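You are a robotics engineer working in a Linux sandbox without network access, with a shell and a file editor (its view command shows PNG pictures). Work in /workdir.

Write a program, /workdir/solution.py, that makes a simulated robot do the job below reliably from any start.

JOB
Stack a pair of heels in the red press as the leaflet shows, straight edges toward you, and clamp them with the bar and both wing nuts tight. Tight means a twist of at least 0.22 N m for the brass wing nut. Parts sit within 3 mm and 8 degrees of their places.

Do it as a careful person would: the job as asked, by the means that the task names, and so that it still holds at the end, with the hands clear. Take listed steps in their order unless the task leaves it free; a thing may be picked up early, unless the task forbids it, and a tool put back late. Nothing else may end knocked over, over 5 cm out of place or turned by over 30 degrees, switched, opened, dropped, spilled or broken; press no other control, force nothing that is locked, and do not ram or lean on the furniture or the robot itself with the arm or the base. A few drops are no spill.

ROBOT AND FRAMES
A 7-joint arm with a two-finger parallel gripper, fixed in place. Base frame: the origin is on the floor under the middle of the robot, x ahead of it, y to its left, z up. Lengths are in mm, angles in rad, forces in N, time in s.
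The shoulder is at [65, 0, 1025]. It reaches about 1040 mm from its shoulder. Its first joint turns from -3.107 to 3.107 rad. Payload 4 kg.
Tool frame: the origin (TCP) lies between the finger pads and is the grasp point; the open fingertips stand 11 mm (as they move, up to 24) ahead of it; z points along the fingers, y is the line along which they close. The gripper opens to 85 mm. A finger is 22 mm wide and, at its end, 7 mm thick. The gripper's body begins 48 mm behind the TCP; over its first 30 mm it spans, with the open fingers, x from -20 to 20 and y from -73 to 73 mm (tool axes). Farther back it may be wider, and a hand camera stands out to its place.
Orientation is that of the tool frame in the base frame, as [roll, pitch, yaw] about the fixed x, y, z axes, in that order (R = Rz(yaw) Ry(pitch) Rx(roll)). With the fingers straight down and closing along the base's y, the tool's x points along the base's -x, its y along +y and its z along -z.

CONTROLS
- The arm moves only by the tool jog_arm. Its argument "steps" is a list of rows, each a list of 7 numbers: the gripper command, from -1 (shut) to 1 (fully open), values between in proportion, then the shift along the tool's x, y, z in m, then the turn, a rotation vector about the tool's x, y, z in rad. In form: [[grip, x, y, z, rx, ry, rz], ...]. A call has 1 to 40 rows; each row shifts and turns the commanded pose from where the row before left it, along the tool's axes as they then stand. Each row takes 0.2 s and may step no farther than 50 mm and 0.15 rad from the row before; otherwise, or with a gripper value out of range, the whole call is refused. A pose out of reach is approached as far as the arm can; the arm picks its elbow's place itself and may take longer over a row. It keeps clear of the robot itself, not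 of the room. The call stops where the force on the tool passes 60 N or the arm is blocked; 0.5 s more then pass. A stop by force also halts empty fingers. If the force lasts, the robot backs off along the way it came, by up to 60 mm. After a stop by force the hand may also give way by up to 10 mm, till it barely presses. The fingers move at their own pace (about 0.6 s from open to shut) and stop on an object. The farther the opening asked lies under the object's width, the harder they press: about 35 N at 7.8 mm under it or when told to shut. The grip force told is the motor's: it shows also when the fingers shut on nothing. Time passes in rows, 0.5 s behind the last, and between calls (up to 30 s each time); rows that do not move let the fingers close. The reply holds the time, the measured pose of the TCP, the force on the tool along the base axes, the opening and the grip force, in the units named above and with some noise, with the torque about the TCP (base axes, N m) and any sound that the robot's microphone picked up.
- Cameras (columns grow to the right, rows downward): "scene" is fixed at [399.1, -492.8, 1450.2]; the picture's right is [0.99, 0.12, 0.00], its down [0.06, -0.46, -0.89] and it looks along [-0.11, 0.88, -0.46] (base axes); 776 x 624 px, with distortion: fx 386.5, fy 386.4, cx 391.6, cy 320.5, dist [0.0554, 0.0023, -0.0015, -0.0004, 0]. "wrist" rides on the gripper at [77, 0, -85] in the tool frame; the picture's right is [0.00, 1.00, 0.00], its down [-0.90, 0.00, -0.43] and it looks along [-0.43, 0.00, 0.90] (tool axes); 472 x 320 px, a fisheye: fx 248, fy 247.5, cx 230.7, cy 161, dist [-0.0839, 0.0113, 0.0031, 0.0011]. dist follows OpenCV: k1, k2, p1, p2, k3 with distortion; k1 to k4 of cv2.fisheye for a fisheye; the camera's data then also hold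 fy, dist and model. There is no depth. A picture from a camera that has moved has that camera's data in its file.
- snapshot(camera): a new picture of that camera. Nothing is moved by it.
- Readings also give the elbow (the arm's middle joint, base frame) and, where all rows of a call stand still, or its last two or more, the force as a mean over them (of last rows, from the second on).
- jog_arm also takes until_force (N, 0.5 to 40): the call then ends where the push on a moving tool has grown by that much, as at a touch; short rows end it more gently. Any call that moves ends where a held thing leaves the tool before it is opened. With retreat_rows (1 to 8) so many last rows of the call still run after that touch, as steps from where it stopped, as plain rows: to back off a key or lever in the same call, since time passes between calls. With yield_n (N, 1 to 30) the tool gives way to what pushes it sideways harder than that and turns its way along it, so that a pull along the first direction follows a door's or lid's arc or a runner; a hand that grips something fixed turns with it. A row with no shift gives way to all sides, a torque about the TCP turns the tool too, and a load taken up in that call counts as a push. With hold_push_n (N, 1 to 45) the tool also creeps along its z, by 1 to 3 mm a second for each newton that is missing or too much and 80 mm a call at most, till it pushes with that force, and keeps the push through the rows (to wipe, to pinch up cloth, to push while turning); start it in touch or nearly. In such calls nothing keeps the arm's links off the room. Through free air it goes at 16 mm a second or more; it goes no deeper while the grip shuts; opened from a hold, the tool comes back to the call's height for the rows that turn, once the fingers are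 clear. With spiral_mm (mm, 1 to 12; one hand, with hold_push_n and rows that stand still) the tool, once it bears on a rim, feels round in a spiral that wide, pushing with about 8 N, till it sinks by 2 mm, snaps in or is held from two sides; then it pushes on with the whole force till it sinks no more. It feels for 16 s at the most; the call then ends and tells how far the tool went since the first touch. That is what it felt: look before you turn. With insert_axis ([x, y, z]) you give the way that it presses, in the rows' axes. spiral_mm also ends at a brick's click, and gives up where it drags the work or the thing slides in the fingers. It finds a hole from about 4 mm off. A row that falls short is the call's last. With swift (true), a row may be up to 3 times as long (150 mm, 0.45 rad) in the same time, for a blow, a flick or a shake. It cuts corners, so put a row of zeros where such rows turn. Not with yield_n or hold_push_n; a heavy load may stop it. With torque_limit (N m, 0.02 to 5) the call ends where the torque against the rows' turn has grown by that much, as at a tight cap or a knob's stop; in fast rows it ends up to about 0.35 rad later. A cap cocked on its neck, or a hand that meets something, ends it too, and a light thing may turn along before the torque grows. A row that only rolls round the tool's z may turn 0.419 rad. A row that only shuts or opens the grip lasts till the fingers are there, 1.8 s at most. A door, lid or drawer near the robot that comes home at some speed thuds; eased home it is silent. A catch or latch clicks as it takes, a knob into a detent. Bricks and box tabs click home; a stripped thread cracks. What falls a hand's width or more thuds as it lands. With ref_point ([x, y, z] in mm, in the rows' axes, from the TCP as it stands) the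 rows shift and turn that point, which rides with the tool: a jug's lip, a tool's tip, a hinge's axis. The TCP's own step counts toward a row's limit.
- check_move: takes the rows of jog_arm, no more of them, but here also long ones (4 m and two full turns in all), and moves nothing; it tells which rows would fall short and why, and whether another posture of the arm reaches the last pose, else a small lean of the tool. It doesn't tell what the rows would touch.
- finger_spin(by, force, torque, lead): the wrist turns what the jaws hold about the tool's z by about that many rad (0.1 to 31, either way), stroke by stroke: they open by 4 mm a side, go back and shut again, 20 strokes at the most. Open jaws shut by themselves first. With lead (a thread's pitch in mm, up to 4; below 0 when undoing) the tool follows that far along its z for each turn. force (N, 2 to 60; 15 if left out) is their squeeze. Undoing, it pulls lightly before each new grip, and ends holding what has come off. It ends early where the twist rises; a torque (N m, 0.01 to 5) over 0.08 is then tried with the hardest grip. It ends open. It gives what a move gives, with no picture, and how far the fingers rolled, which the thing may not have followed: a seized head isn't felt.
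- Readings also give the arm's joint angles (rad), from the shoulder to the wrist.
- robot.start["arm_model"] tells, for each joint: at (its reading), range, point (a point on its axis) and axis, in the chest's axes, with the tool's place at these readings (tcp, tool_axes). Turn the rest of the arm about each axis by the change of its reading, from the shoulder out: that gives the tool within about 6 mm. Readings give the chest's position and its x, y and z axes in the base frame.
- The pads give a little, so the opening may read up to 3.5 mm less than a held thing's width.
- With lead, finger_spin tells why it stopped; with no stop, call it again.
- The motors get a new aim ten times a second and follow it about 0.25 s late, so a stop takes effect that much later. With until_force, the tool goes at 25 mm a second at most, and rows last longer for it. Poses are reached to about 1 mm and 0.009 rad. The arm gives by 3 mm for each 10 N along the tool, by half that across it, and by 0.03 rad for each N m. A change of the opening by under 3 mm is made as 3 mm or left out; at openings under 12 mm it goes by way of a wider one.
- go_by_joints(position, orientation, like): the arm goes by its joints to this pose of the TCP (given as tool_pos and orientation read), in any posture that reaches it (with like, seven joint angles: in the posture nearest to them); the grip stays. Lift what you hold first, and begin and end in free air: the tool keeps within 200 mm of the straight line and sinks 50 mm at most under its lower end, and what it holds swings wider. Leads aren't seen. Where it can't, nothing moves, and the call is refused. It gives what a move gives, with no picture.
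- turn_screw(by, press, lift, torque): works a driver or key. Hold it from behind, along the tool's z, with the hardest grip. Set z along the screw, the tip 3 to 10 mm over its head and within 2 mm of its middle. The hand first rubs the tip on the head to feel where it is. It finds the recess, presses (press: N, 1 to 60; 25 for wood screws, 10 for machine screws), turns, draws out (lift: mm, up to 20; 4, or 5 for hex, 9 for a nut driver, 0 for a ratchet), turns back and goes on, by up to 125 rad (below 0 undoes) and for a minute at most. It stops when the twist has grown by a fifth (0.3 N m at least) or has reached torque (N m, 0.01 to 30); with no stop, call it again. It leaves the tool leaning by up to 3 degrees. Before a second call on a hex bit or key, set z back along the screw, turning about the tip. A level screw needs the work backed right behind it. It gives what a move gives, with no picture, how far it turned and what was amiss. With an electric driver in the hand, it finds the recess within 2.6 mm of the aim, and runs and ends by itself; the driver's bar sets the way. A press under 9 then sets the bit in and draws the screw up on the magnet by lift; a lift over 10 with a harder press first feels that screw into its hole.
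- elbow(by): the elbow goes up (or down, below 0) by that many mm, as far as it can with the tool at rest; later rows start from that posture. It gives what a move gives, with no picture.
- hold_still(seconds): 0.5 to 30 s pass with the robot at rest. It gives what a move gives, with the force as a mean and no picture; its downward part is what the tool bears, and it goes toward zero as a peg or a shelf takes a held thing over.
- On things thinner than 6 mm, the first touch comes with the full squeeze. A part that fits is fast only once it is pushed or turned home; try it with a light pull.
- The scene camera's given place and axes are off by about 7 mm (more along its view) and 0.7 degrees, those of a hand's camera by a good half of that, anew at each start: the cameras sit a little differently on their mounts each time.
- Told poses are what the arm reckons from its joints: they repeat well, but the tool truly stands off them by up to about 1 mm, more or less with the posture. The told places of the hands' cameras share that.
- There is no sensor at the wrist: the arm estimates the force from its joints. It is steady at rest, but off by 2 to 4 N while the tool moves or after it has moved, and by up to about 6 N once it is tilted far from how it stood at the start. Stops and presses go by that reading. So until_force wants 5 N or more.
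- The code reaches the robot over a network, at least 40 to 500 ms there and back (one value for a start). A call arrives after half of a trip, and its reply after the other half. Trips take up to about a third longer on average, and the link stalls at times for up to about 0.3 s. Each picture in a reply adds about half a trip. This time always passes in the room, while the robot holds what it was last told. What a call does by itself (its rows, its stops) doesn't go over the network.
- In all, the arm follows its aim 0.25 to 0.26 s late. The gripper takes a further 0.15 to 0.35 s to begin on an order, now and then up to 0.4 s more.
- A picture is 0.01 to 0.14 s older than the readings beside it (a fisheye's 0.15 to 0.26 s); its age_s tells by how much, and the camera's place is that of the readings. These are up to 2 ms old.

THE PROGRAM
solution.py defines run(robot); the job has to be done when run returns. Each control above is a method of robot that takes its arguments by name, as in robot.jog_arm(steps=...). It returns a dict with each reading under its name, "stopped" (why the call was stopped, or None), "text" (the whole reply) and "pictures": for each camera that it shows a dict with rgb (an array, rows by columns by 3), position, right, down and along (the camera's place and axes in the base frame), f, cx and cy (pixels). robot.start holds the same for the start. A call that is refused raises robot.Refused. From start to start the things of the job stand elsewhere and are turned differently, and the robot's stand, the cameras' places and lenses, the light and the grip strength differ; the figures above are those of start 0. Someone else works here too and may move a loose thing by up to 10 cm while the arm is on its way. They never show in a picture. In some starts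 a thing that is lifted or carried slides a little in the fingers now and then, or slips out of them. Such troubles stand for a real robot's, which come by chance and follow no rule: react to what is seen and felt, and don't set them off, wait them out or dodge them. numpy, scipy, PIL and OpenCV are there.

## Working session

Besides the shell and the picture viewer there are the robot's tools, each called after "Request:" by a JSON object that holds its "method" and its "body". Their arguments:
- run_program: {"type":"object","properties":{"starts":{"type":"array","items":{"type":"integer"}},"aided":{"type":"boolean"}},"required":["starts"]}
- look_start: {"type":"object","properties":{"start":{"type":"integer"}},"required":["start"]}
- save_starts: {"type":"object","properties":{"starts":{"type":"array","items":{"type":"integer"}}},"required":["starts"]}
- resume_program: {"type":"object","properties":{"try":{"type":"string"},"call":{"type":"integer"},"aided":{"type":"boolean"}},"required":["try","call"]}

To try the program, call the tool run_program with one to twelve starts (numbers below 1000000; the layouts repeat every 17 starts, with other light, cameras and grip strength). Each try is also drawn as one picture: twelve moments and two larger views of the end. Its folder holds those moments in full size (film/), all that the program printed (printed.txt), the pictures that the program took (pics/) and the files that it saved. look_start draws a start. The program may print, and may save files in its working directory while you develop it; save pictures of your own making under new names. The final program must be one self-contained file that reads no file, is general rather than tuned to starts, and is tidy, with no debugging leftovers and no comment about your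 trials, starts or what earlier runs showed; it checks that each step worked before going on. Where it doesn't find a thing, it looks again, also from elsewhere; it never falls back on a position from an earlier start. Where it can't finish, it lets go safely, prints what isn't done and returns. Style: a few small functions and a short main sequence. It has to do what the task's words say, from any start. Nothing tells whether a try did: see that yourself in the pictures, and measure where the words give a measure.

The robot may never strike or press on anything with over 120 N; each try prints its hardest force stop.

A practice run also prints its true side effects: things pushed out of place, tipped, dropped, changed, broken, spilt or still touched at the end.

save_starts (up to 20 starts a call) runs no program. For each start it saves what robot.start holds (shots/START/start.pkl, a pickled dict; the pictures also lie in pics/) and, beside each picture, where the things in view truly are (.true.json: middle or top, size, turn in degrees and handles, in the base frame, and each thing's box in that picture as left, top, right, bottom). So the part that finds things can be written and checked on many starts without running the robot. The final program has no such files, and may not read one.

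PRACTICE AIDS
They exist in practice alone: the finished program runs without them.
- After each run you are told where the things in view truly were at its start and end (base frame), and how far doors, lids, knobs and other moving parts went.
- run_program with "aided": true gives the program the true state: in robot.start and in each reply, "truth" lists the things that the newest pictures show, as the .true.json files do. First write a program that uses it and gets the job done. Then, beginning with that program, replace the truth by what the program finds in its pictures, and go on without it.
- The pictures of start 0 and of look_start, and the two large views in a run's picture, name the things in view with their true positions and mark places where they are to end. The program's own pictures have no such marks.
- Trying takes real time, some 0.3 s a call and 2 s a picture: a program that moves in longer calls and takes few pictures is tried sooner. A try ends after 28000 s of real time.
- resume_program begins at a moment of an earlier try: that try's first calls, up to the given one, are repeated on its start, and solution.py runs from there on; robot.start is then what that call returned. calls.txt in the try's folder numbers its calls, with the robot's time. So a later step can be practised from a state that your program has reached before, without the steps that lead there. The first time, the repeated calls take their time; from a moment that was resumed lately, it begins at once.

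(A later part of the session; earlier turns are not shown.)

```bash
cd /workdir/dev; wc -l src/*.py; cat mk.sh; cat dbg.py; cat src/a_geom.py src/b_view.py
```

```text
   58 src/a_geom.py
  162 src/b_view.py
   78 src/c_model.py
  138 src/d_hand.py
   97 src/e_press.py
  255 src/f_bench.py
  304 src/g_handle.py
  150 src/h_nuts.py
   52 src/i_main.py
 1294 total
#!/bin/sh
cd /workdir/dev; cat src/*.py "$@" > ../solution.py; python3 -m py_compile ../solution.py

# ---- development only
import pickle
np.set_printoptions(precision=2,suppress=True,linewidth=170)
def six(T): return np.r_[T[:3,3],np.degrees(Rotation.from_matrix(T[:3,:3]).as_euler('xyz'))]
def rep(n,h):
    r=h.reply; print(n,r['t'],six(h.pose),'F',r['wrist_force'],r['torque'],'gap',r['finger_gap'],r['finger_force'],(r['stopped'] or '')[:70],[l for l in r['text'].split('\n') if 'ound' in l and 'stopped' not in l])
_look=Hand.look; _n=[0]
def _lk(self):
    import sys
    v=_look(self); _n[0]+=1; who=sys._getframe(1).f_code.co_name
    pickle.dump(dict(pic=v.lens,offset=self.offset,mount=self.mount,pose=self.pose,gap=self.gap,t=self.reply['t'],who=who),open(f'v{_n[0]:03d}_{who}.pkl','wb'))
    return v
Hand.look=_lk
def note(*a):  # QUIET
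    t=' '.join(str(round(x,2) if isinstance(x,float) else x) for x in a)
    open('notes.txt','a').write(t+'\n')
    if t.startswith(('missed','nudge','spiral','not ',' turned')): print(t[:130],flush=True)
def dump(name,**k): pickle.dump(k,open(name+'.pkl','wb'))
def ncalls():
    return _calls[0]
_calls=[0]
def counted(robot):
    class R:
        def __getattr__(self,k):
            f=getattr(robot,k)
            if k in('start','Refused'): return f
            def g(*a,**kw):
                _calls[0]+=1
                r=f(*a,**kw)
                import sys
                if k!='snapshot':
                    st=np.array(kw.get('steps',[[0]*7]))
                    who='<'.join(sys._getframe(i).f_code.co_name for i in (3,4))
                    open('log.txt','a').write(f"{_calls[0]} {r['t']} {who} {k[:3]} n{len(st)} d{(st[:,1:4].sum(0)*1000).round(1).tolist()} { {a:round(b,2) for a,b in kw.items() if isinstance(b,(int,float))} } {r['tool_pos']} F{r['wrist_force']} T{r['torque']} g{r['finger_gap']}/{r['finger_force']} {(r['stopped'] or '')[:90]} {[l for l in r['text'].split(chr(10)) if l.startswith(('mean force','sound','heard'))]}\n")
                return r
            return g
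    return R()
def keep(name,hand,bench):
    if name.startswith('trouble'): print('  call',ncalls())
    note('KEEP',name,ncalls(),hand.reply['t'])
    dump('state_'+name,mount=hand.mount,offset=hand.offset,opening=hand.opening,aim=hand.aim,press=bench.press,paper=bench.paper_from,leaflets=bench.leaflets,
         loose=[(p.kind,p.pose) for p in bench.loose],placed=[(p.kind,p.pose) for p in bench.placed],calls=ncalls(),load=hand.load and (hand.load.kind,hand.load.pose),taken_at=hand.taken_at,fallen=bench.fallen)
def restore(robot,path):
    d=pickle.load(open('/workdir/runs/'+path+'.pkl','rb'))
    hand=Hand.__new__(Hand); hand.robot=counted(robot); hand.load=Part(*d['load']) if d.get('load') else None; hand.taken_at=d.get('taken_at'); hand.read(robot.start); _calls[0]=d.get('calls',0)
    hand.mount,hand.offset,hand.opening=d['mount'],d['offset'],d['opening']
    if 'aim' in d: hand.aim=d['aim']
    bench=Bench(d['press'])
    if 'paper' in d: bench.paper_from,bench.leaflets=d['paper'],d['leaflets']
    bench.loose=[Part(*p) for p in d['loose']]; bench.placed=[Part(*p) for p in d['placed']]
    bench.fallen=d.get('fallen',set())
    return hand,bench
"""Stack a pair of heels in the red press and clamp them with the bar and the two wing nuts.

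Lengths are in mm and angles in rad. A pose is a 4 x 4 matrix, in the base frame unless named
otherwise. The press frame lies on the plate, x along the pins and y away from the robot.
"""
from dataclasses import dataclass, replace
from itertools import product, takewhile

import cv2
import numpy as np
from scipy import ndimage
from scipy.optimize import least_squares
from scipy.spatial import ConvexHull
from scipy.spatial.transform import Rotation

PI = np.pi
inv = np.linalg.inv


class Trouble(Exception):
    """A step did not work out."""


# ---------------------------------------------------------------- poses

def pose(x=0.0, y=0.0, z=0.0, rx=0.0, ry=0.0, rz=0.0):
    T = np.eye(4)
    T[:3, :3] = Rotation.from_euler("xyz", [rx, ry, rz]).as_matrix()
    T[:3, 3] = x, y, z
    return T


def carry(T, points):
    return np.asarray(points, float) @ T[:3, :3].T + T[:3, 3]


def raised(T, by):
    return pose(z=by) @ T


def wrap(angle):
    return (angle + PI) % (2 * PI) - PI


def heading(T):
    """The turn about the vertical, read from the y axis."""
    return np.arctan2(-T[0, 1], T[1, 1])


def apart(A, B):
    """The horizontal distance of two poses."""
    return np.hypot(*(A - B)[:2, 3])


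def downward(yaw=0.0, lean=0.0):
    """Fingers down and closing along y, the camera toward -x; a lean above 0 lifts the camera."""
    return pose(rz=yaw) @ pose(ry=PI + lean)


# ---------------------------------------------------------------- pictures

class View:
    """A picture with its camera. `mount` corrects the told pose of the camera."""

    def __init__(self, picture, offset=0.0, mount=np.eye(4)):
        self.lens = picture
        self.rgb = ndimage.gaussian_filter(picture["rgb"].astype(np.float32), (0.5, 0.5, 0))
        self.told = np.eye(4)
        axes = np.transpose([picture["right"], picture["down"], picture["along"]])
        self.told[:3, :3] = Rotation.from_matrix(axes).as_matrix()
        self.told[:3, 3] = np.asarray(picture["position"]) - offset
        self.pose = self.told @ mount

    def project(self, points):
        lens, k = self.lens, self.lens["dist"]
        x, y, z = np.moveaxis(carry(inv(self.pose), points), -1, 0)
        if lens["model"] == "fisheye":
            radius = np.hypot(x, y) + 1e-9
            angle = np.minimum(np.arctan2(radius, z), 1.5)
            scale = angle * np.polyval([*k[3::-1], 1], angle ** 2) / radius
        else:
            z = np.maximum(z, 1e-3)
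            scale = np.polyval([k[1], k[0], 1], np.minimum((x * x + y * y) / z ** 2, 4)) / z
        return np.stack([lens["f"] * x * scale + lens["cx"], lens["fy"] * y * scale + lens["cy"]], -1)

    def sample(self, pixels):
        at = [pixels[..., 1], pixels[..., 0]]
        return np.stack([ndimage.map_coordinates(self.rgb[..., c], at, order=1, mode="nearest")
                         for c in range(3)], -1)

    def shows(self, pixels, past_fingers=False):
        """Which pixels lie in the picture and, if asked, clear of the open fingers."""
        rows, columns = self.rgb.shape[:2]
        u, v = pixels[..., 0], pixels[..., 1]
        good = (u > 2) & (u < columns - 3) & (v > 2) & (v < rows - 3)
        if self.lens["model"] == "fisheye":
            good &= np.hypot(u - self.lens["cx"], v - self.lens["cy"]) < 0.93 * self.lens["f"]
            if past_fingers:
                good &= (v < 0.58 * rows) | ((abs(u - self.lens["cx"]) < 0.12 * columns) & (v < 0.88 * rows))
        return good

    def flatten(self, frame, half, step):
        """The picture laid onto the xy plane of a frame, the part that it covers, and the cells' places."""
        x, y = np.meshgrid(*(np.arange(-h, h + step / 2, step) for h in half))
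        points = carry(frame, np.dstack([x, y, 0 * x]))
        pixels = self.project(points)
        return self.sample(pixels), self.shows(pixels, past_fingers=True), points


@dataclass
class Edges:
    """Points on a thing's edges with their outward normals, in the thing's frame.

    `step` is the change of colour on crossing outward (zero: any). `depth` is the height of the
    wall under the point, whose foot makes the outline wherever that wall faces the camera.
    """
    points: np.ndarray
    normals: np.ndarray
    step: np.ndarray
    depth: np.ndarray

    def __add__(self, other):
        return Edges(*(np.concatenate(pair) for pair in zip(vars(self).values(), vars(other).values())))

    def where(self, keep):
        return Edges(*(values[keep] for values in vars(self).values()))

    def seen(self, view, T):
        """The outline's points in the thing's frame, their pixels and their normals in the picture."""
        eye = (inv(T) @ view.pose)[:3, 3]
        facing = np.sum((eye - self.points) * self.normals, 1) > 0
        points = self.points - np.outer(facing * self.depth, [0, 0, 1])
        pixels = view.project(carry(T, points))
        along = view.project(carry(T, points + 0.2 * np.cross([0, 0, 1], self.normals))) - pixels
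        across = along[:, ::-1] * [-1, 1]
        return points, pixels, across / np.linalg.norm(across, axis=1, keepdims=True)


class Solid:
    """A thing of one colour made of convex pieces, seen by its silhouette and by the rim of its bore."""

    def __init__(self, pieces, bore, step):
        self.pieces, self.bore = pieces, bore
        self.points, self.step = np.vstack(pieces), np.array([step], float)

    def seen(self, view, T):
        hulls = [ConvexHull(view.project(carry(T, piece))) for piece in self.pieces]
        points, normals = [], []
        for piece, hull in zip(self.pieces, hulls):
            for (a, b), line in zip(piece[hull.simplices], hull.equations):
                count = int(np.linalg.norm(b - a) / 1.5) + 1
                points += [a + (b - a) * (i + 0.5) / count for i in range(count)]
                normals += [line[:2]] * count
        pixels = view.project(carry(T, points))
        outside = np.min([(pixels @ h.equations[:, :2].T + h.equations[:, 2]).max(1) for h in hulls], 0) > -0.1
        outline = np.array(points)[outside], pixels[outside], np.array(normals)[outside]
        eye = (inv(T) @ view.pose)[:3, 3]
        if eye[2] < np.hypot(*eye[:2]):
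            return outline
        points, pixels, normals = self.bore.seen(view, T)
        return [np.vstack(pair) for pair in zip(outline, (points, pixels, -normals))]


def rim(corners, z=0.0, step=(0, 0, 0), depth=0.0, spacing=3.0, most=50):
    """The edges of a polygon whose corners run counter-clockwise."""
    points, normals = [], []
    for a, b in zip(corners, np.roll(corners, -1, 0)):
        side = np.subtract(b, a)
        count = np.clip(round(np.hypot(*side) / spacing), 1, most)
        points += [[*(a + side * (i + 0.5) / count), z] for i in range(count)]
        normals += [np.array([side[1], -side[0], 0]) / np.hypot(*side)] * count
    return Edges(np.array(points), np.array(normals), np.tile(step, (len(points), 1)).astype(float),
                 np.full(len(points), float(depth)))


def contrast(change, step):
    """How well changes of colour match the steps that are expected."""
    return np.where(step.any(-1), np.sum(change * step, -1), np.linalg.norm(change, axis=-1) / 1.7)


def match(view, edges, T, reach):
    """Look up to `reach` pixels across each edge: the points, the pixels found and the normals."""
    points, pixels, normals = edges.seen(view, T)
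    offsets = np.arange(-reach - 0.75, reach + 0.8, 0.25)
    colours = view.sample(pixels[:, None] + offsets[:, None] * normals[:, None])
    strength = contrast(colours[:, 4:] - colours[:, :-4], edges.step[:, None])
    strength, offsets = ndimage.gaussian_filter1d(strength, 1.5, axis=1), offsets[2:-2]
    peak = (strength[:, 1:-1] >= strength[:, :-2]) & (strength[:, 1:-1] > strength[:, 2:])
    merit = peak * strength[:, 1:-1] * np.exp(-0.5 * (offsets[1:-1] / reach) ** 2)
    best = merit.argmax(1) + 1
    before, top, after = (strength[np.arange(len(best)), best + i] for i in (-1, 0, 1))
    shift = offsets[best] + 0.125 * (before - after) / np.minimum(before - 2 * top + after, -1e-6)
    good = (merit.max(1) > 1.5) & view.shows(pixels)
    return points[good], (pixels + shift[:, None] * normals)[good], normals[good]


def misfit(view, T, points, pixels, normals):
    return np.sum((view.project(carry(T, points)) - pixels) * normals, 1)


def softened(errors, usual):
    """Errors with those far beyond the usual size cut down."""
    return np.sign(errors) * usual * np.sqrt(np.log1p((errors / usual) ** 2))


def refine(view, edges, T, slack, reaches=(4, 2, 1.5)):
    """Fit a pose to a picture; `slack` is how far each of its six numbers may be off.

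    Returns the pose and the share of the edges in view that agree with it.
    """
    slack, scaled = np.asarray(slack, float), np.zeros(6)
    for reach in reaches:
        found = match(view, edges, T @ pose(*scaled * slack), reach)
        scaled = least_squares(
            lambda s: np.r_[softened(misfit(view, T @ pose(*s * slack), *found), 0.25 * reach), s],
            scaled, xtol=1e-3, ftol=1e-3).x
    T = T @ pose(*scaled * slack)
    in_view = view.shows(edges.seen(view, T)[1]).sum()
    return T, np.sum(abs(misfit(view, T, *found)) < 0.7) / max(in_view, len(edges.points) / 2)
```

```bash
cd /workdir/dev; cat src/c_model.py src/d_hand.py
```

```text
# ---------------------------------------------------------------- the things

PLATE, LIFT, BAR, HUB = 12.0, 8.0, 12.0, 8.5      # thicknesses, and the radius of a nut's hub
HEEL_X, STUD_X = 39.0, 96.0                       # where heels and studs stand on the plate
PIN_TOP, STUD_TOP = 31.0, 52.0
LAYERS = {"cream": 30.0, "orange": 28.5, "brown": 27.0, "black": 25.5}   # radii, lowest lift first
WING = np.array([(7, 2.8), (11.7, 2.8), (18.9, 11), (18.9, 18.3), (16.6, 20.8), (11.5, 20.6), (6.8, 10)])
STOCK = [*LAYERS, *LAYERS, "bar", "nut", "nut"]
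TENT = [(0, 0), (96, 265), (193, 0)]              # a standing leaflet, seen from its side

# Colours against the bench top, as logarithms: brightness, red over green, green over blue.
COLOURS = {"bench": (0, 0, 0), "shade": (-0.3, 0, 0), "press": (-0.33, 0.64, 0.03),
           "cream": (0.3, 0.09, 0.22), "orange": (-0.2, 0.45, 0.54), "brown": (-0.55, 0.33, 0.17),
           "black": (-0.83, 0, -0.04), "bar": (0.28, -0.04, -0.04), "nut": (-0.15, 0.19, 0.72)}
BRIGHTER, GREENER, BLUER = np.full(3, 1 / 3), np.array([0, 1.0, 0]), np.array([-0.7, 0, 0.7])


def box(x, y):
    return np.array([(x, -y), (x, y), (-x, y), (-x, -y)], float)


def circle(x, y, radius, count=12):
    angles = PI / 6 + np.arange(count) * 2 * PI / count
    return np.c_[x + radius * np.cos(angles), y + radius * np.sin(angles)]


def heel(radius, grown=0.0):
    """The outline of a lift: the origin between its holes, the straight edge toward -y."""
    angles, corner = np.linspace(0, PI, 25), 0.936 * radius + grown
    back = np.c_[np.cos(angles), np.sin(angles)] * (radius + grown) + [0, 2]
    return np.vstack([back, [(-corner, -27 - grown), (corner, -27 - grown)]])


def prism(outline, low, high):
    return np.array([(*corner, z) for corner in outline for z in (low, high)])


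def join(edges):
    return sum(edges[1:], edges[0])


@dataclass
class Model:
    """A kind of part: the outlines that it may show from above, points on its faces, and its edges."""
    outlines: list
    body: np.ndarray
    edges: object


def flat_part(outline, thickness, hole_x, hole_radius):
    holes = [rim(circle(x, 0, hole_radius), thickness, BRIGHTER) for x in (-hole_x, hole_x)]
    sides = rim(outline, thickness, depth=thickness, spacing=4, most=14)
    body = prism([*outline, *sides.points[:, :2], *sides.points[::2, :2] * [1, 0.3]], 0, thickness)
    return Model([outline], body, join([sides, *holes]))


def wing_nut():
    """Its frame stands under the hub, z up the bore and x along the wings."""
    wings = [prism(WING * [side, 1], -1.6, 1.6)[:, [0, 2, 1]] for side in (-1, 1)]
    solid = Solid([prism(circle(0, 0, HUB - 0.2, 16), 0, 10), *wings], rim(circle(0, 0, 4.2, 16), 10), BLUER)
    half = np.vstack([(HUB, 0), WING[1:]]) - [0, 10]
    quarter = np.array([(19, 2), (9, 3), (4, HUB)])
    upright = np.vstack([quarter, quarter[::-1] * [-1, 1], -quarter, quarter[::-1] * [1, -1]])
    return Model([np.vstack([half * [1, -1], -half[::-1]]), upright], solid.points, solid)


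MODELS = {**{kind: flat_part(heel(radius), LIFT, 13, 2.4) for kind, radius in LAYERS.items()},
          "bar": flat_part(box(113, 17), BAR, STUD_X, 4.6), "nut": wing_nut()}
LYING = pose(y=10, z=HUB, rx=PI / 2)              # a nut on its side, over a place on the bench
PLATE_EDGES = join([rim(box(124.9, 49.9), -2.2, GREENER, 7, spacing=6)]
                   + [rim(circle(x, y, 5.1, 6), 3.1, -GREENER, spacing=2) for x, y in box(111, 37)])
EMPTY_PRESS = join([PLATE_EDGES] + [rim(heel(30, 1.7 + side) + [x, 0], 0, -side * GREENER, spacing=5)
                                    for x in (-HEEL_X, HEEL_X) for side in (-1, 1)])
PRESS_BODIES = ([prism(box(125, 50), -PLATE, 0)] + [prism(circle(x, y, 6, 6), 0, 4) for x, y in box(111, 37)]
                + [prism(box(15, 2) + [side * HEEL_X, 0], 0, PIN_TOP) for side in (-1, 1)]
                + [prism(circle(side * STUD_X, 0, 4.5, 6), 0, STUD_TOP) for side in (-1, 1)])


# ---------------------------------------------------------------- the arm

SHOULDER = np.array([60.0, 0, 1025])
UPPER_ARM, FOREARM, WRIST = 421.0, 314.0, 310.0
CAMERA = np.array([76.6, 0, -85])


def fingertip(gap):
    """How far the fingertips stand ahead of the TCP."""
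    return np.interp(gap, [0, 21, 38, 51, 60, 70, 85], [24.2, 24.4, 22.8, 20.9, 18.9, 16.2, 11.1])


def hand_points(gap):
    """Points on the fingers, the gripper's body and the camera, in the tool frame."""
    tip, side = fingertip(gap), gap / 2
    fingers = [(tip, 11, side), (tip, 11, side + 7), (tip - 18, 11, side + 10), (tip - 40, 14, side + 26),
               (-48, 20, max(side + 31, 62)), (-78, 20, 66)]
    points = [(x * wide, y * out, z) for z, wide, out in fingers for x in np.linspace(-1, 1, 9) for y in (-1, 1)]
    return np.vstack([points, prism(circle(0, 0, 40), -78, -140), prism(circle(0, 0, 50), -160, -WRIST),
                      prism(box(22, 28), 8, -25) + CAMERA])


def bearing(T):
    return np.arctan2(T[1, 3] - SHOULDER[1], T[0, 3] - SHOULDER[0])


def posture(T):
    """The joint angles that give a pose with the elbow straight up."""
    x, y, z = carry(T, [0, 0, -WRIST]) - SHOULDER
    bend = np.arccos(np.clip((x * x + y * y + z * z - UPPER_ARM ** 2 - FOREARM ** 2)
                             / (2 * UPPER_ARM * FOREARM), -1, 1))
    rise = np.arctan2(np.hypot(x, y), z) - np.arctan2(FOREARM * np.sin(bend), UPPER_ARM + FOREARM * np.cos(bend))
    R = (inv(pose(ry=rise + bend, rz=np.arctan2(y, x))) @ T)[:3, :3]
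    return np.array([np.arctan2(y, x), rise, 0, bend, -np.arctan2(R[1, 2], R[0, 2]),
                     np.arccos(np.clip(R[2, 2], -1, 1)), -np.arctan2(-R[2, 1], R[2, 0])])


def in_reach(T, spare=0.0):
    """Whether the arm reaches a pose, with so many rad to spare in its joints."""
    joints = posture(T)
    return 0.45 + spare < joints[3] < 2.42 - spare and joints[5] < 1.95 and abs(joints[6]) < 2.7 - spare


def looking_at(point, distance, yaw, lean=0.0):
    """The tool pose that has a point in the open upper part of the hand camera's picture."""
    T = downward(yaw, lean)
    T[:3, 3] = point - carry(T, CAMERA + distance * np.array([-0.2, 0, 0.98]))
    return T


def between(start, goal, turn, pace):
    """Evenly spaced poses up to a goal, turning about the vertical by `turn`."""
    tilts = [Rotation.from_matrix((pose(rz=-heading(T)) @ T)[:3, :3]) for T in (start, goal)]
    tilt, shift = (tilts[0].inv() * tilts[1]).as_rotvec(), (goal - start)[:3, 3]
    count = int(max(np.linalg.norm(shift) / pace, (abs(turn) + np.linalg.norm(tilt)) / 0.14)) + 1
    poses = []
    for s in np.arange(1, count + 1) / count:
        T = pose(*start[:3, 3] + s * shift, rz=heading(start) + s * turn)
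        T[:3, :3] = T[:3, :3] @ (tilts[0] * Rotation.from_rotvec(s * tilt)).as_matrix()
        poses.append(T)
    return poses


class Hand:
    """The robot's tool. `aim` is the commanded pose and `pose` the measured one.

    `load` is the part that it holds, posed in the tool frame, and `taken_at` where it took it.
    """

    def __init__(self, robot):
        self.robot, self.mount, self.load, self.taken_at = robot, np.eye(4), None, None
        self.read(robot.start)
        self.opening = min(self.gap, 85.0)
        self.offset = robot.start["pictures"]["wrist"]["position"] - carry(self.pose, CAMERA)

    def read(self, reply):
        self.reply, self.gap = reply, reply["finger_gap"]
        self.aim = self.pose = pose(*reply["tool_pos"], *reply["orientation"])

    def look(self):
        self.follow([self.aim] * 2)
        return View(self.robot.snapshot(camera="wrist")["pictures"]["wrist"], self.offset, self.mount)

    def path(self, goals, pace):
        """Poses from the aim through goals, turning the way round that the last joint allows."""
        poses = [self.aim]
        for goal in goals:
            turn = wrap(heading(goal) - heading(poses[-1]))
            leg = between(poses[-1], goal, turn, pace)
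            last_joint = np.unwrap([self.reply["joint angles"][6]] + [posture(T)[6] for T in poses + leg])
            if abs(last_joint[-1]) > PI and abs(turn) > 0.3:
                leg = between(poses[-1], goal, turn - 2 * PI * np.sign(turn), pace)
            poses += leg + [goal]
        return poses[1:-1]

    def rows(self, poses):
        steps = [inv(A) @ B for A, B in zip([self.aim, *poses], poses)]
        return [np.r_[self.opening / 42.5 - 1, S[:3, 3] / 1000,
                      Rotation.from_matrix(S[:3, :3]).as_rotvec()].tolist() for S in steps]

    def follow(self, poses, **options):
        """Runs through poses; tells why the arm stopped short, if it did."""
        for i in range(0, len(poses), 40):
            part = poses[i:i + 40]
            self.read(self.robot.jog_arm(steps=self.rows(part), **options))
            if self.reply["stopped"]:
                return self.reply["stopped"]
            if np.linalg.norm((self.pose - part[-1])[:3, 3]) < 6:
                self.aim = part[-1]
        return None

    def complete(self, poses):
        stopped = self.follow(poses)
        if stopped or np.linalg.norm((self.pose - poses[-1])[:3, 3]) > 6:
            raise Trouble(f"the arm did not get there ({stopped or 'out of reach'})")

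    def go(self, *goals):
        self.complete(self.path(goals, 40))

    def feel(self, goal, force=6, pace=2):
        """Moves gently toward a goal; true if it touched something on the way."""
        return bool(self.follow(self.path([goal], pace), until_force=force))

    def grip(self, opening):
        self.opening = float(np.clip(opening, 0, 85))
        self.follow([self.aim])

    def unwind(self, goal):
        """Goes to a pose high over the bench and brings the elbow back up."""
        try:
            self.read(self.robot.go_by_joints(
                position=goal[:3, 3].tolist(), like=posture(goal).tolist(),
                orientation=Rotation.from_matrix(goal[:3, :3]).as_euler("xyz").tolist()))
        except self.robot.Refused:
            pass
        self.go(goal)
```

```bash
cd /workdir/dev; cat src/e_press.py src/f_bench.py
```

```text
# ---------------------------------------------------------------- finding the press

def stencil(outline, step, margin):
    """A kernel that gives the mean inside an outline less the mean of a band around it."""
    size = int((np.hypot(*outline.T).max() + margin) / step) + 2
    inside = np.zeros((2 * size + 1,) * 2, np.uint8)
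    cv2.fillPoly(inside, [np.round((outline / step + size) * 16).astype(np.int32)], 1, shift=4)
    band = (ndimage.distance_transform_edt(1 - inside) * step <= margin) & (inside == 0)
    return (inside / inside.sum() - band / band.sum()).astype(np.float32)


def spots(likeness, outlines, points, margin, turns, least):
    """Where one of some outlines fits a map of likeness: (score, pose) pairs, the best first."""
    step, likeness = np.linalg.norm(points[0, 1] - points[0, 0]), likeness.astype(np.float32)
    scores = np.max([[cv2.filter2D(likeness, -1, stencil(outline @ pose(rz=turn)[:2, :2].T, step, margin),
                                   borderType=cv2.BORDER_CONSTANT) for turn in turns] for outline in outlines], 0)
    best, zero = scores.max(0), np.arctan2(*(points[0, 1] - points[0, 0])[1::-1])
    peaks = np.argwhere((best == ndimage.maximum_filter(best, int(30 / step))) & (best > least))
    found = [(best[i, j], pose(*points[i, j], rz=zero + turns[scores[:, i, j].argmax()])) for i, j in peaks]
    return sorted(found, key=lambda spot: -spot[0])


def red_plates(view, heights):
    """Red rectangles of the plate's size in a picture, turned to face the robot."""
    found = []
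    for z in heights:
        rgb, seen, points = view.flatten(pose(400, 0, z), (600, 900), 6)
        red, green, blue = np.moveaxis(np.log(rgb + 4), -1, 0)
        likeness = np.clip((red - green - 1.5 * abs(green - blue) - 0.15) / 0.25, 0, 1) * seen
        found += spots(likeness, [box(125, 50)], points, 20, np.arange(0, PI, PI / 36), 0.35)
    found = [T for _, T in sorted(found, key=lambda spot: -spot[0])]
    return [T @ pose(rz=PI * (np.cos(heading(T) + PI / 2 - bearing(T)) < 0)) for T in found]


def see_press(view, guesses):
    """The pose of the empty press, if one of the guesses holds."""
    for guess in guesses:
        T, _ = refine(view, PLATE_EDGES, guess, [10, 10, 15, 0, 0, 0.1], (9, 6, 3))
        for turn in (0, PI):
            press, share = refine(view, EMPTY_PRESS, T @ pose(rz=turn), [3, 3, 5, 0, 0, 0.03])
            if share > 0.65:
                return press
    return None


def find_press(hand):
    """Looks from above at whatever might be the press, and then all round."""
    pictures = hand.robot.start["pictures"]
    level = 750.0     # a first guess of a workbench's height
    leads = [T[:3, 3] for name in ("scene", "wrist")
             for T in red_plates(View(pictures[name]), [level])[:2]]
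    leads += [SHOULDER + [520 * np.cos(a), 520 * np.sin(a), level - SHOULDER[2]] for a in (0.7, 0, -0.7, 1.4)]
    for lead in leads:
        goal = looking_at([*lead[:2], level], 400, bearing(pose(*lead)) + PI, 0.2)
        if in_reach(goal):
            hand.unwind(goal)
            view = hand.look()
            press = see_press(view, red_plates(view, level + np.arange(-80, 81, 20))[:4])
            if press is not None:
                return press
    raise Trouble("the red press was not found")


def fit_mount(sightings, press):
    """The correction of the hand camera, and the press's pose, that agree best with all pictures."""
    doubt = np.array([4, 4, 6, 0.007, 0.007, 0.007, 30, 30, 30, 0.1])

    def errors(scaled):
        x = scaled * doubt
        for view, _ in sightings:
            view.pose = view.told @ pose(*x[:6])
        T = press @ pose(*x[6:9], rz=x[9])
        return np.concatenate([3 * scaled, *(misfit(view, T, *found) for view, found in sightings)])

    x = least_squares(errors, np.zeros(10)).x * doubt
    return pose(*x[:6]), press @ pose(*x[6:9], rz=x[9])


def calibrate(hand, press):
    """Looks at the press from all sides to learn how the hand camera sits; gives the press's pose."""
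    sightings = []
    for x, distance, turn, lean in ((0, 330, 0, 0.3), (-70, 210, 0, 0.45), (70, 210, 0, 0), (40, 190, -1.2, 0),
                                    (0, 210, -2.3, 0), (0, 230, -1.2, 0.4), (0, 230, 1.2, 0.4),
                                    (0, 210, 2.3, 0), (-40, 190, 1.2, 0)):
        goal = looking_at(carry(press, [x, 0, 0]), distance, bearing(press) + PI + turn, lean)
        if in_reach(goal):
            hand.go(goal)
            view = hand.look()
            seen = see_press(view, [press])
            if seen is not None:
                found = match(view, EMPTY_PRESS, seen, 1.5)
                sightings.append((view, [values[abs(misfit(view, seen, *found)) < 0.8] for values in found]))
                hand.mount, press = fit_mount(sightings, press)
    if len(sightings) < 4:
        raise Trouble("the press is not seen well enough")
    return press


# ---------------------------------------------------------------- what lies on the bench

@dataclass(eq=False)
class Part:
    """`share` tells how much of its outline was found in the picture."""
    kind: str
    pose: np.ndarray
    share: float = 1.0

    @property
    def corners(self):
        return carry(self.pose, MODELS[self.kind].body)

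    @property
    def middle(self):
        return carry(self.pose, [0, 0, MODELS[self.kind].body[:, 2].max() / 2])

    @property
    def on_its_side(self):
        return self.kind == "nut" and self.pose[2, 2] < 0.7

    @property
    def place(self):
        """The frame that it rests on."""
        if self.kind != "nut":
            return self.pose
        middle = carry(self.pose, [0, 0, 10 * self.on_its_side])
        return pose(*middle[:2], self.corners[:, 2].min(), rz=np.arctan2(self.pose[1, 0], self.pose[0, 0]))


def likenesses(rgb, grey):
    """For each name of COLOURS, how likely each cell is to show it."""
    red, green, blue = np.moveaxis(np.log((rgb + 4) / (grey + 4)), -1, 0)
    tones = np.dstack([(red + green + blue) / 3, red - green, green - blue])
    doubt = np.array([np.sum(((tones - colour) / [0.2, 0.12, 0.12]) ** 2, -1) for colour in COLOURS.values()])
    odds = np.exp(doubt.min(0) - doubt)
    return dict(zip(COLOURS, odds / odds.sum(0)))


def fits(view, kind, guesses, slack, **options):
    """Parts fitted to a picture from each of some guesses, the best first."""
    parts = [Part(kind, *refine(view, MODELS[kind].edges, guess, slack(guess), **options)) for guess in guesses]
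    return sorted(parts, key=lambda part: -part.share)


def resting(guess):
    """How far the pose of a part that rests on the bench may be off."""
    return [4, 0.2, 4, 0.01, 0.15, 0.1] if guess[2, 2] < 0.7 else [4, 4, 0.2, 0, 0, 0.15]


def askew(guess):
    return [5, 5, 6, 0.2, 0.2, 0.15]


def lying_at(place):
    """A nut on its side lies level or has rolled onto one of its wings."""
    return [place @ LYING @ pose(rz=roll) for roll in (0, -0.37, 0.37)]


def postures(part):
    return [Part(part.kind, T) for T in (lying_at(part.place) if part.on_its_side else [part.pose])]


def guesses_at(kind, spot):
    """The poses that a part may have whose outline shows at a spot."""
    under = spot @ pose(z=-LIFT)
    if kind == "bar":
        return [under @ pose(x) for x in range(-24, 25, 8)]
    places = [under @ pose(rz=turn) for turn in (0, 0.3, -0.3, PI)]
    return [T for place in places for T in (place, *lying_at(place))] if kind == "nut" else places


def fit_fallen(view, kind, spot):
    """The fit of a part that may lie on or lean against something."""
    ray, floor = (view.pose - spot)[:3, 3], spot[2, 3] - LIFT
    tilts = [(0, 0)] if kind == "nut" else [(0, 0), (0.45, 0), (-0.45, 0), (0, 0.45), (0, -0.45)]
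    guesses = [guess for height, (rx, ry) in product((0, 12, 30, 52), tilts)
               for guess in guesses_at(kind, pose(*ray * height / ray[2]) @ spot @ pose(rx=rx, ry=ry))]
    rough = [part.pose for part in fits(view, kind, guesses, askew, reaches=(7, 3)) if part.pose[2, 3] > floor - 8]
    part = fits(view, kind, rough[:8] or [spot], askew)[0]
    return replace(part, pose=pose(*ray * max(0, floor - part.corners[:, 2].min()) / ray[2]) @ part.pose)


def distance(points, corners):
    """About how far the nearest of some points lies outside a convex body."""
    faces = ConvexHull(corners).equations
    return (points @ faces[:, :3].T + faces[:, 3]).max(1).min()


class Bench:
    """The press and what lies or stands round it.

    `frame` is the press frame, let down to the bench. Parts of the `fallen` kinds may lie anywhere and anyhow.
    `misses` are the tool poses at which a grasp has failed.
    """
    MIDDLE, HALF, CELL = (-55, 50), (410, 275), 2.5      # the stretch of bench that is searched

    def __init__(self, press):
        self.press, self.frame = press, raised(press, -PLATE)
        self.loose, self.placed, self.fallen, self.misses = [], [], set(), []
        self.columns = self.MIDDLE[0] + np.arange(-self.HALF[0], self.HALF[0] + 1, self.CELL)
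        self.paper_from, self.leaflets = np.full(len(self.columns), np.inf), []

    def local(self, T):
        return (inv(self.frame) @ T)[:3, 3]

    def bears(self, part):
        """Whether a part lies flat on the bench."""
        return self.local(part.place)[2] < 3 and part.place[2, 2] > 0.998

    def room(self, points, but=None):
        """How far some points stay from everything on the bench, up to 40."""
        unseen = prism(box(100, self.HALF[1]) + self.MIDDLE - [self.HALF[0] + 100, 0], -PLATE, 50)
        bodies = [carry(self.press, body) for body in [*PRESS_BODIES, unseen]] + self.leaflets
        bodies += [part.corners for part in self.loose + self.placed if part is not but]
        near = [points[np.all((body.min(0) - 40 < points) & (points < body.max(0) + 40), 1)] for body in bodies]
        return min([40 if points[:, 2].min() > self.frame[2, 3] - 2.5 else 0]
                   + [distance(some, body) for some, body in zip(near, bodies) if len(some)])

    def colours(self, view):
        """A picture as maps of the bench: the likenesses, the cells beside the plate, and the cells' places."""
        rgb, seen, points = view.flatten(self.frame @ pose(*self.MIDDLE, LIFT), self.HALF, self.CELL)
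        x, y, _ = np.moveaxis(carry(inv(self.frame), points), -1, 0)
        ray = view.pose[:3, 3] - points
        seen &= ray[..., 2] > 0.62 * np.linalg.norm(ray, axis=-1)
        bare = (abs(x) > 124) | (abs(y) > 49)
        maps = likenesses(rgb, np.median(rgb[seen & bare & (y < 175)], 0))
        return {name: likeness * seen for name, likeness in maps.items()}, bare, points

    def see_leaflets(self, view):
        """The leaflets stand behind the press like tents; finds their front feet."""
        maps, _, points = self.colours(view)
        y = carry(inv(self.frame), points)[..., 1]
        white = ndimage.binary_closing((maps["bar"] > 0.6) & (y > 120) & (self.columns < 320), np.ones((5, 5)))
        paper = ndimage.binary_opening(white, np.ones((4, 12)))
        self.paper_from = np.minimum(self.paper_from, np.where(paper, y, np.inf).min(0))
        feet = self.paper_from < ndimage.minimum_filter1d(self.paper_from, 49) + 8
        runs, count = ndimage.label(ndimage.binary_dilation(feet, np.ones(25)))
        self.leaflets = []
        for foot in (feet & (runs == run + 1) for run in range(count)):
            if foot.sum() > 20:
                line = np.polyfit(self.columns[foot], self.paper_from[foot], 1)
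                self.leaflets.append(carry(self.frame, [(x, np.polyval(line, x) + y, z)
                                                        for x in self.columns[foot][[0, -1]] for y, z in TENT]))

    def explains(self, view, kind, point):
        """Whether what shows at a point is a part that is in the press already, or a print on a leaflet."""
        ray = np.linspace(point, view.pose[:3, 3], 100)
        return (any(np.linalg.norm(ray - part.middle, axis=1).min() < 14 for part in self.placed if part.kind == kind)
                or any(distance(ray, leaflet) < -12 for leaflet in self.leaflets))

    def sight(self, view):
        """The loose parts that a picture shows."""
        maps, bare, points = self.colours(view)
        for kind, model in MODELS.items():
            turns = np.arange(0, PI, PI / 45) if kind == "bar" else np.arange(0, 2 * PI, PI / 12)
            found = spots(maps[kind] * (bare | (kind in self.fallen)), model.outlines, points, 8, turns, 0.3)
            for spot in [spot for _, spot in found if not self.explains(view, kind, spot[:3, 3])][:4]:
                part = fits(view, kind, guesses_at(kind, spot), resting)[0]
                if kind in self.fallen and part.share < 0.85:
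                    other = fit_fallen(view, kind, spot)
                    part = other if other.share > part.share + 0.1 else part
                if part.share > 0.6 and not self.explains(view, kind, part.middle):
                    yield part

    def refit(self, view, part):
        guesses = [posture.pose for posture in postures(part)]
        return fits(view, part.kind, guesses, resting if self.bears(part) else askew)[0]

    def add(self, part):
        """Enters a part that was seen, in the stead of what was thought to lie there."""
        self.loose = [old for old in self.loose
                      if np.hypot(*(old.middle - part.middle)[:2]) > 22 and not old.kind == part.kind == "bar"] + [part]

    def take_stock(self, sightings):
        """Enters the surest of some sightings as the loose parts; true if all parts are accounted for."""
        self.loose = []
        for part in sorted(sightings, key=lambda part: part.share):
            self.add(part)
        wanted = {kind: STOCK.count(kind) - sum(part.kind == kind for part in self.placed) for kind in MODELS}
        self.loose = [part for kind in MODELS
                      for part in [part for part in self.loose[::-1] if part.kind == kind][:wanted[kind]]]
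        return sum(part.share > 0.7 for part in self.loose) == sum(wanted.values())


# ---------------------------------------------------------------- getting about

HEIGHTS = (125, 110, 95, 80, 65, 50)      # of the TCP over the bench; the first clears all but the leaflets


def route(bench, start, goal):
    """Way points high over the bench: away from the leaflets, round with the fingers down, and across."""
    def high(T):
        return raised(T, max(0, HEIGHTS[0] - bench.local(T)[2]))

    def in_front(T):
        return pose(*bench.frame[:3, 1] * min(0, 80 - bench.local(T)[1])) @ T

    start, end = high(start), high(goal)
    if abs(wrap(heading(start) - heading(end))) < 0.2:
        ways = [in_front(start), in_front(end)] if apart(start, end) > 40 else []
    else:
        x, y, z = bench.local(in_front(start))
        turns = [[pose(*carry(bench.frame, [x * s, y * s, z])) @ downward(heading(T)) for T in (start, end)]
                 for s in np.linspace(1, 0, 6)]
        ways = [in_front(start), *next((turn for turn in turns if all(map(in_reach, turn))), turns[-1]), in_front(end)]
    return [start] + [T for T, last in zip(ways + [end], [start] + ways) if not np.allclose(T, last)]


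def let_down(bench, poses, points):
    """A row of poses, as low as some points of the tool stay clear, and with gentle slopes."""
    def at(T, height):
        return raised(T, height - bench.local(T)[2])

    def lowest(T):
        clear = takewhile(lambda h: in_reach(at(T, h)) and bench.room(carry(at(T, h), points)) > 12, HEIGHTS)
        return min(clear, default=HEIGHTS[0])

    heights, index = np.array([lowest(T) for T in poses]), np.arange(len(poses))
    return [at(T, np.max(heights - 30 * np.maximum(abs(index - i) - 1, 0))) for i, T in enumerate(poses)]


def travel(hand, bench, goal):
    """Goes to a pose over the top of things; a load is carried no higher than it needs to be."""
    ways = route(bench, hand.aim, goal)
    if not hand.load:
        return hand.go(*ways, *([] if np.allclose(ways[-1], goal) else [goal]))
    across = hand.path(ways, 25)[len(hand.path(ways[:1], 25)) - 1:]
    across = let_down(bench, across, np.vstack([hand_points(hand.gap), hand.load.corners]))
    hand.complete(hand.path(across[:1], 40) + across + between(across[-1], goal, 0, 25))


def survey(hand, bench):
    """Looks over the bench afresh from above, and from further places while a part is missing."""
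    hand.opening, sightings = 85, []
    home = looking_at(bench.frame[:3, 3], 360, heading(bench.frame) - PI / 2, 0.2)
    for i, (x, y) in enumerate([(-190, -90), (-190, 100), (170, 100), (170, -90), (0, -170), (310, -140),
                                (310, 200), (0, 120), (-280, 200), (-360, -100)]):
        goal = looking_at(carry(bench.frame, [x, y, 0]), 360, heading(bench.frame) - PI / 2, 0.2)
        travel(hand, bench, next(filter(in_reach, between(home, goal, 0, 15)[::-1]), home))
        view = hand.look()
        if i in (1, 2):
            bench.see_leaflets(view)
        sightings += bench.sight(view)
        if bench.take_stock(sightings) and i >= 3:
            break


def withdraw(hand, bench):
    """Goes high over the press, with the elbow up."""
    home = looking_at(carry(bench.frame, [0, -40, 0]), 330, bearing(bench.frame) + PI, 0.2)
    travel(hand, bench, home)
    hand.unwind(home)
```

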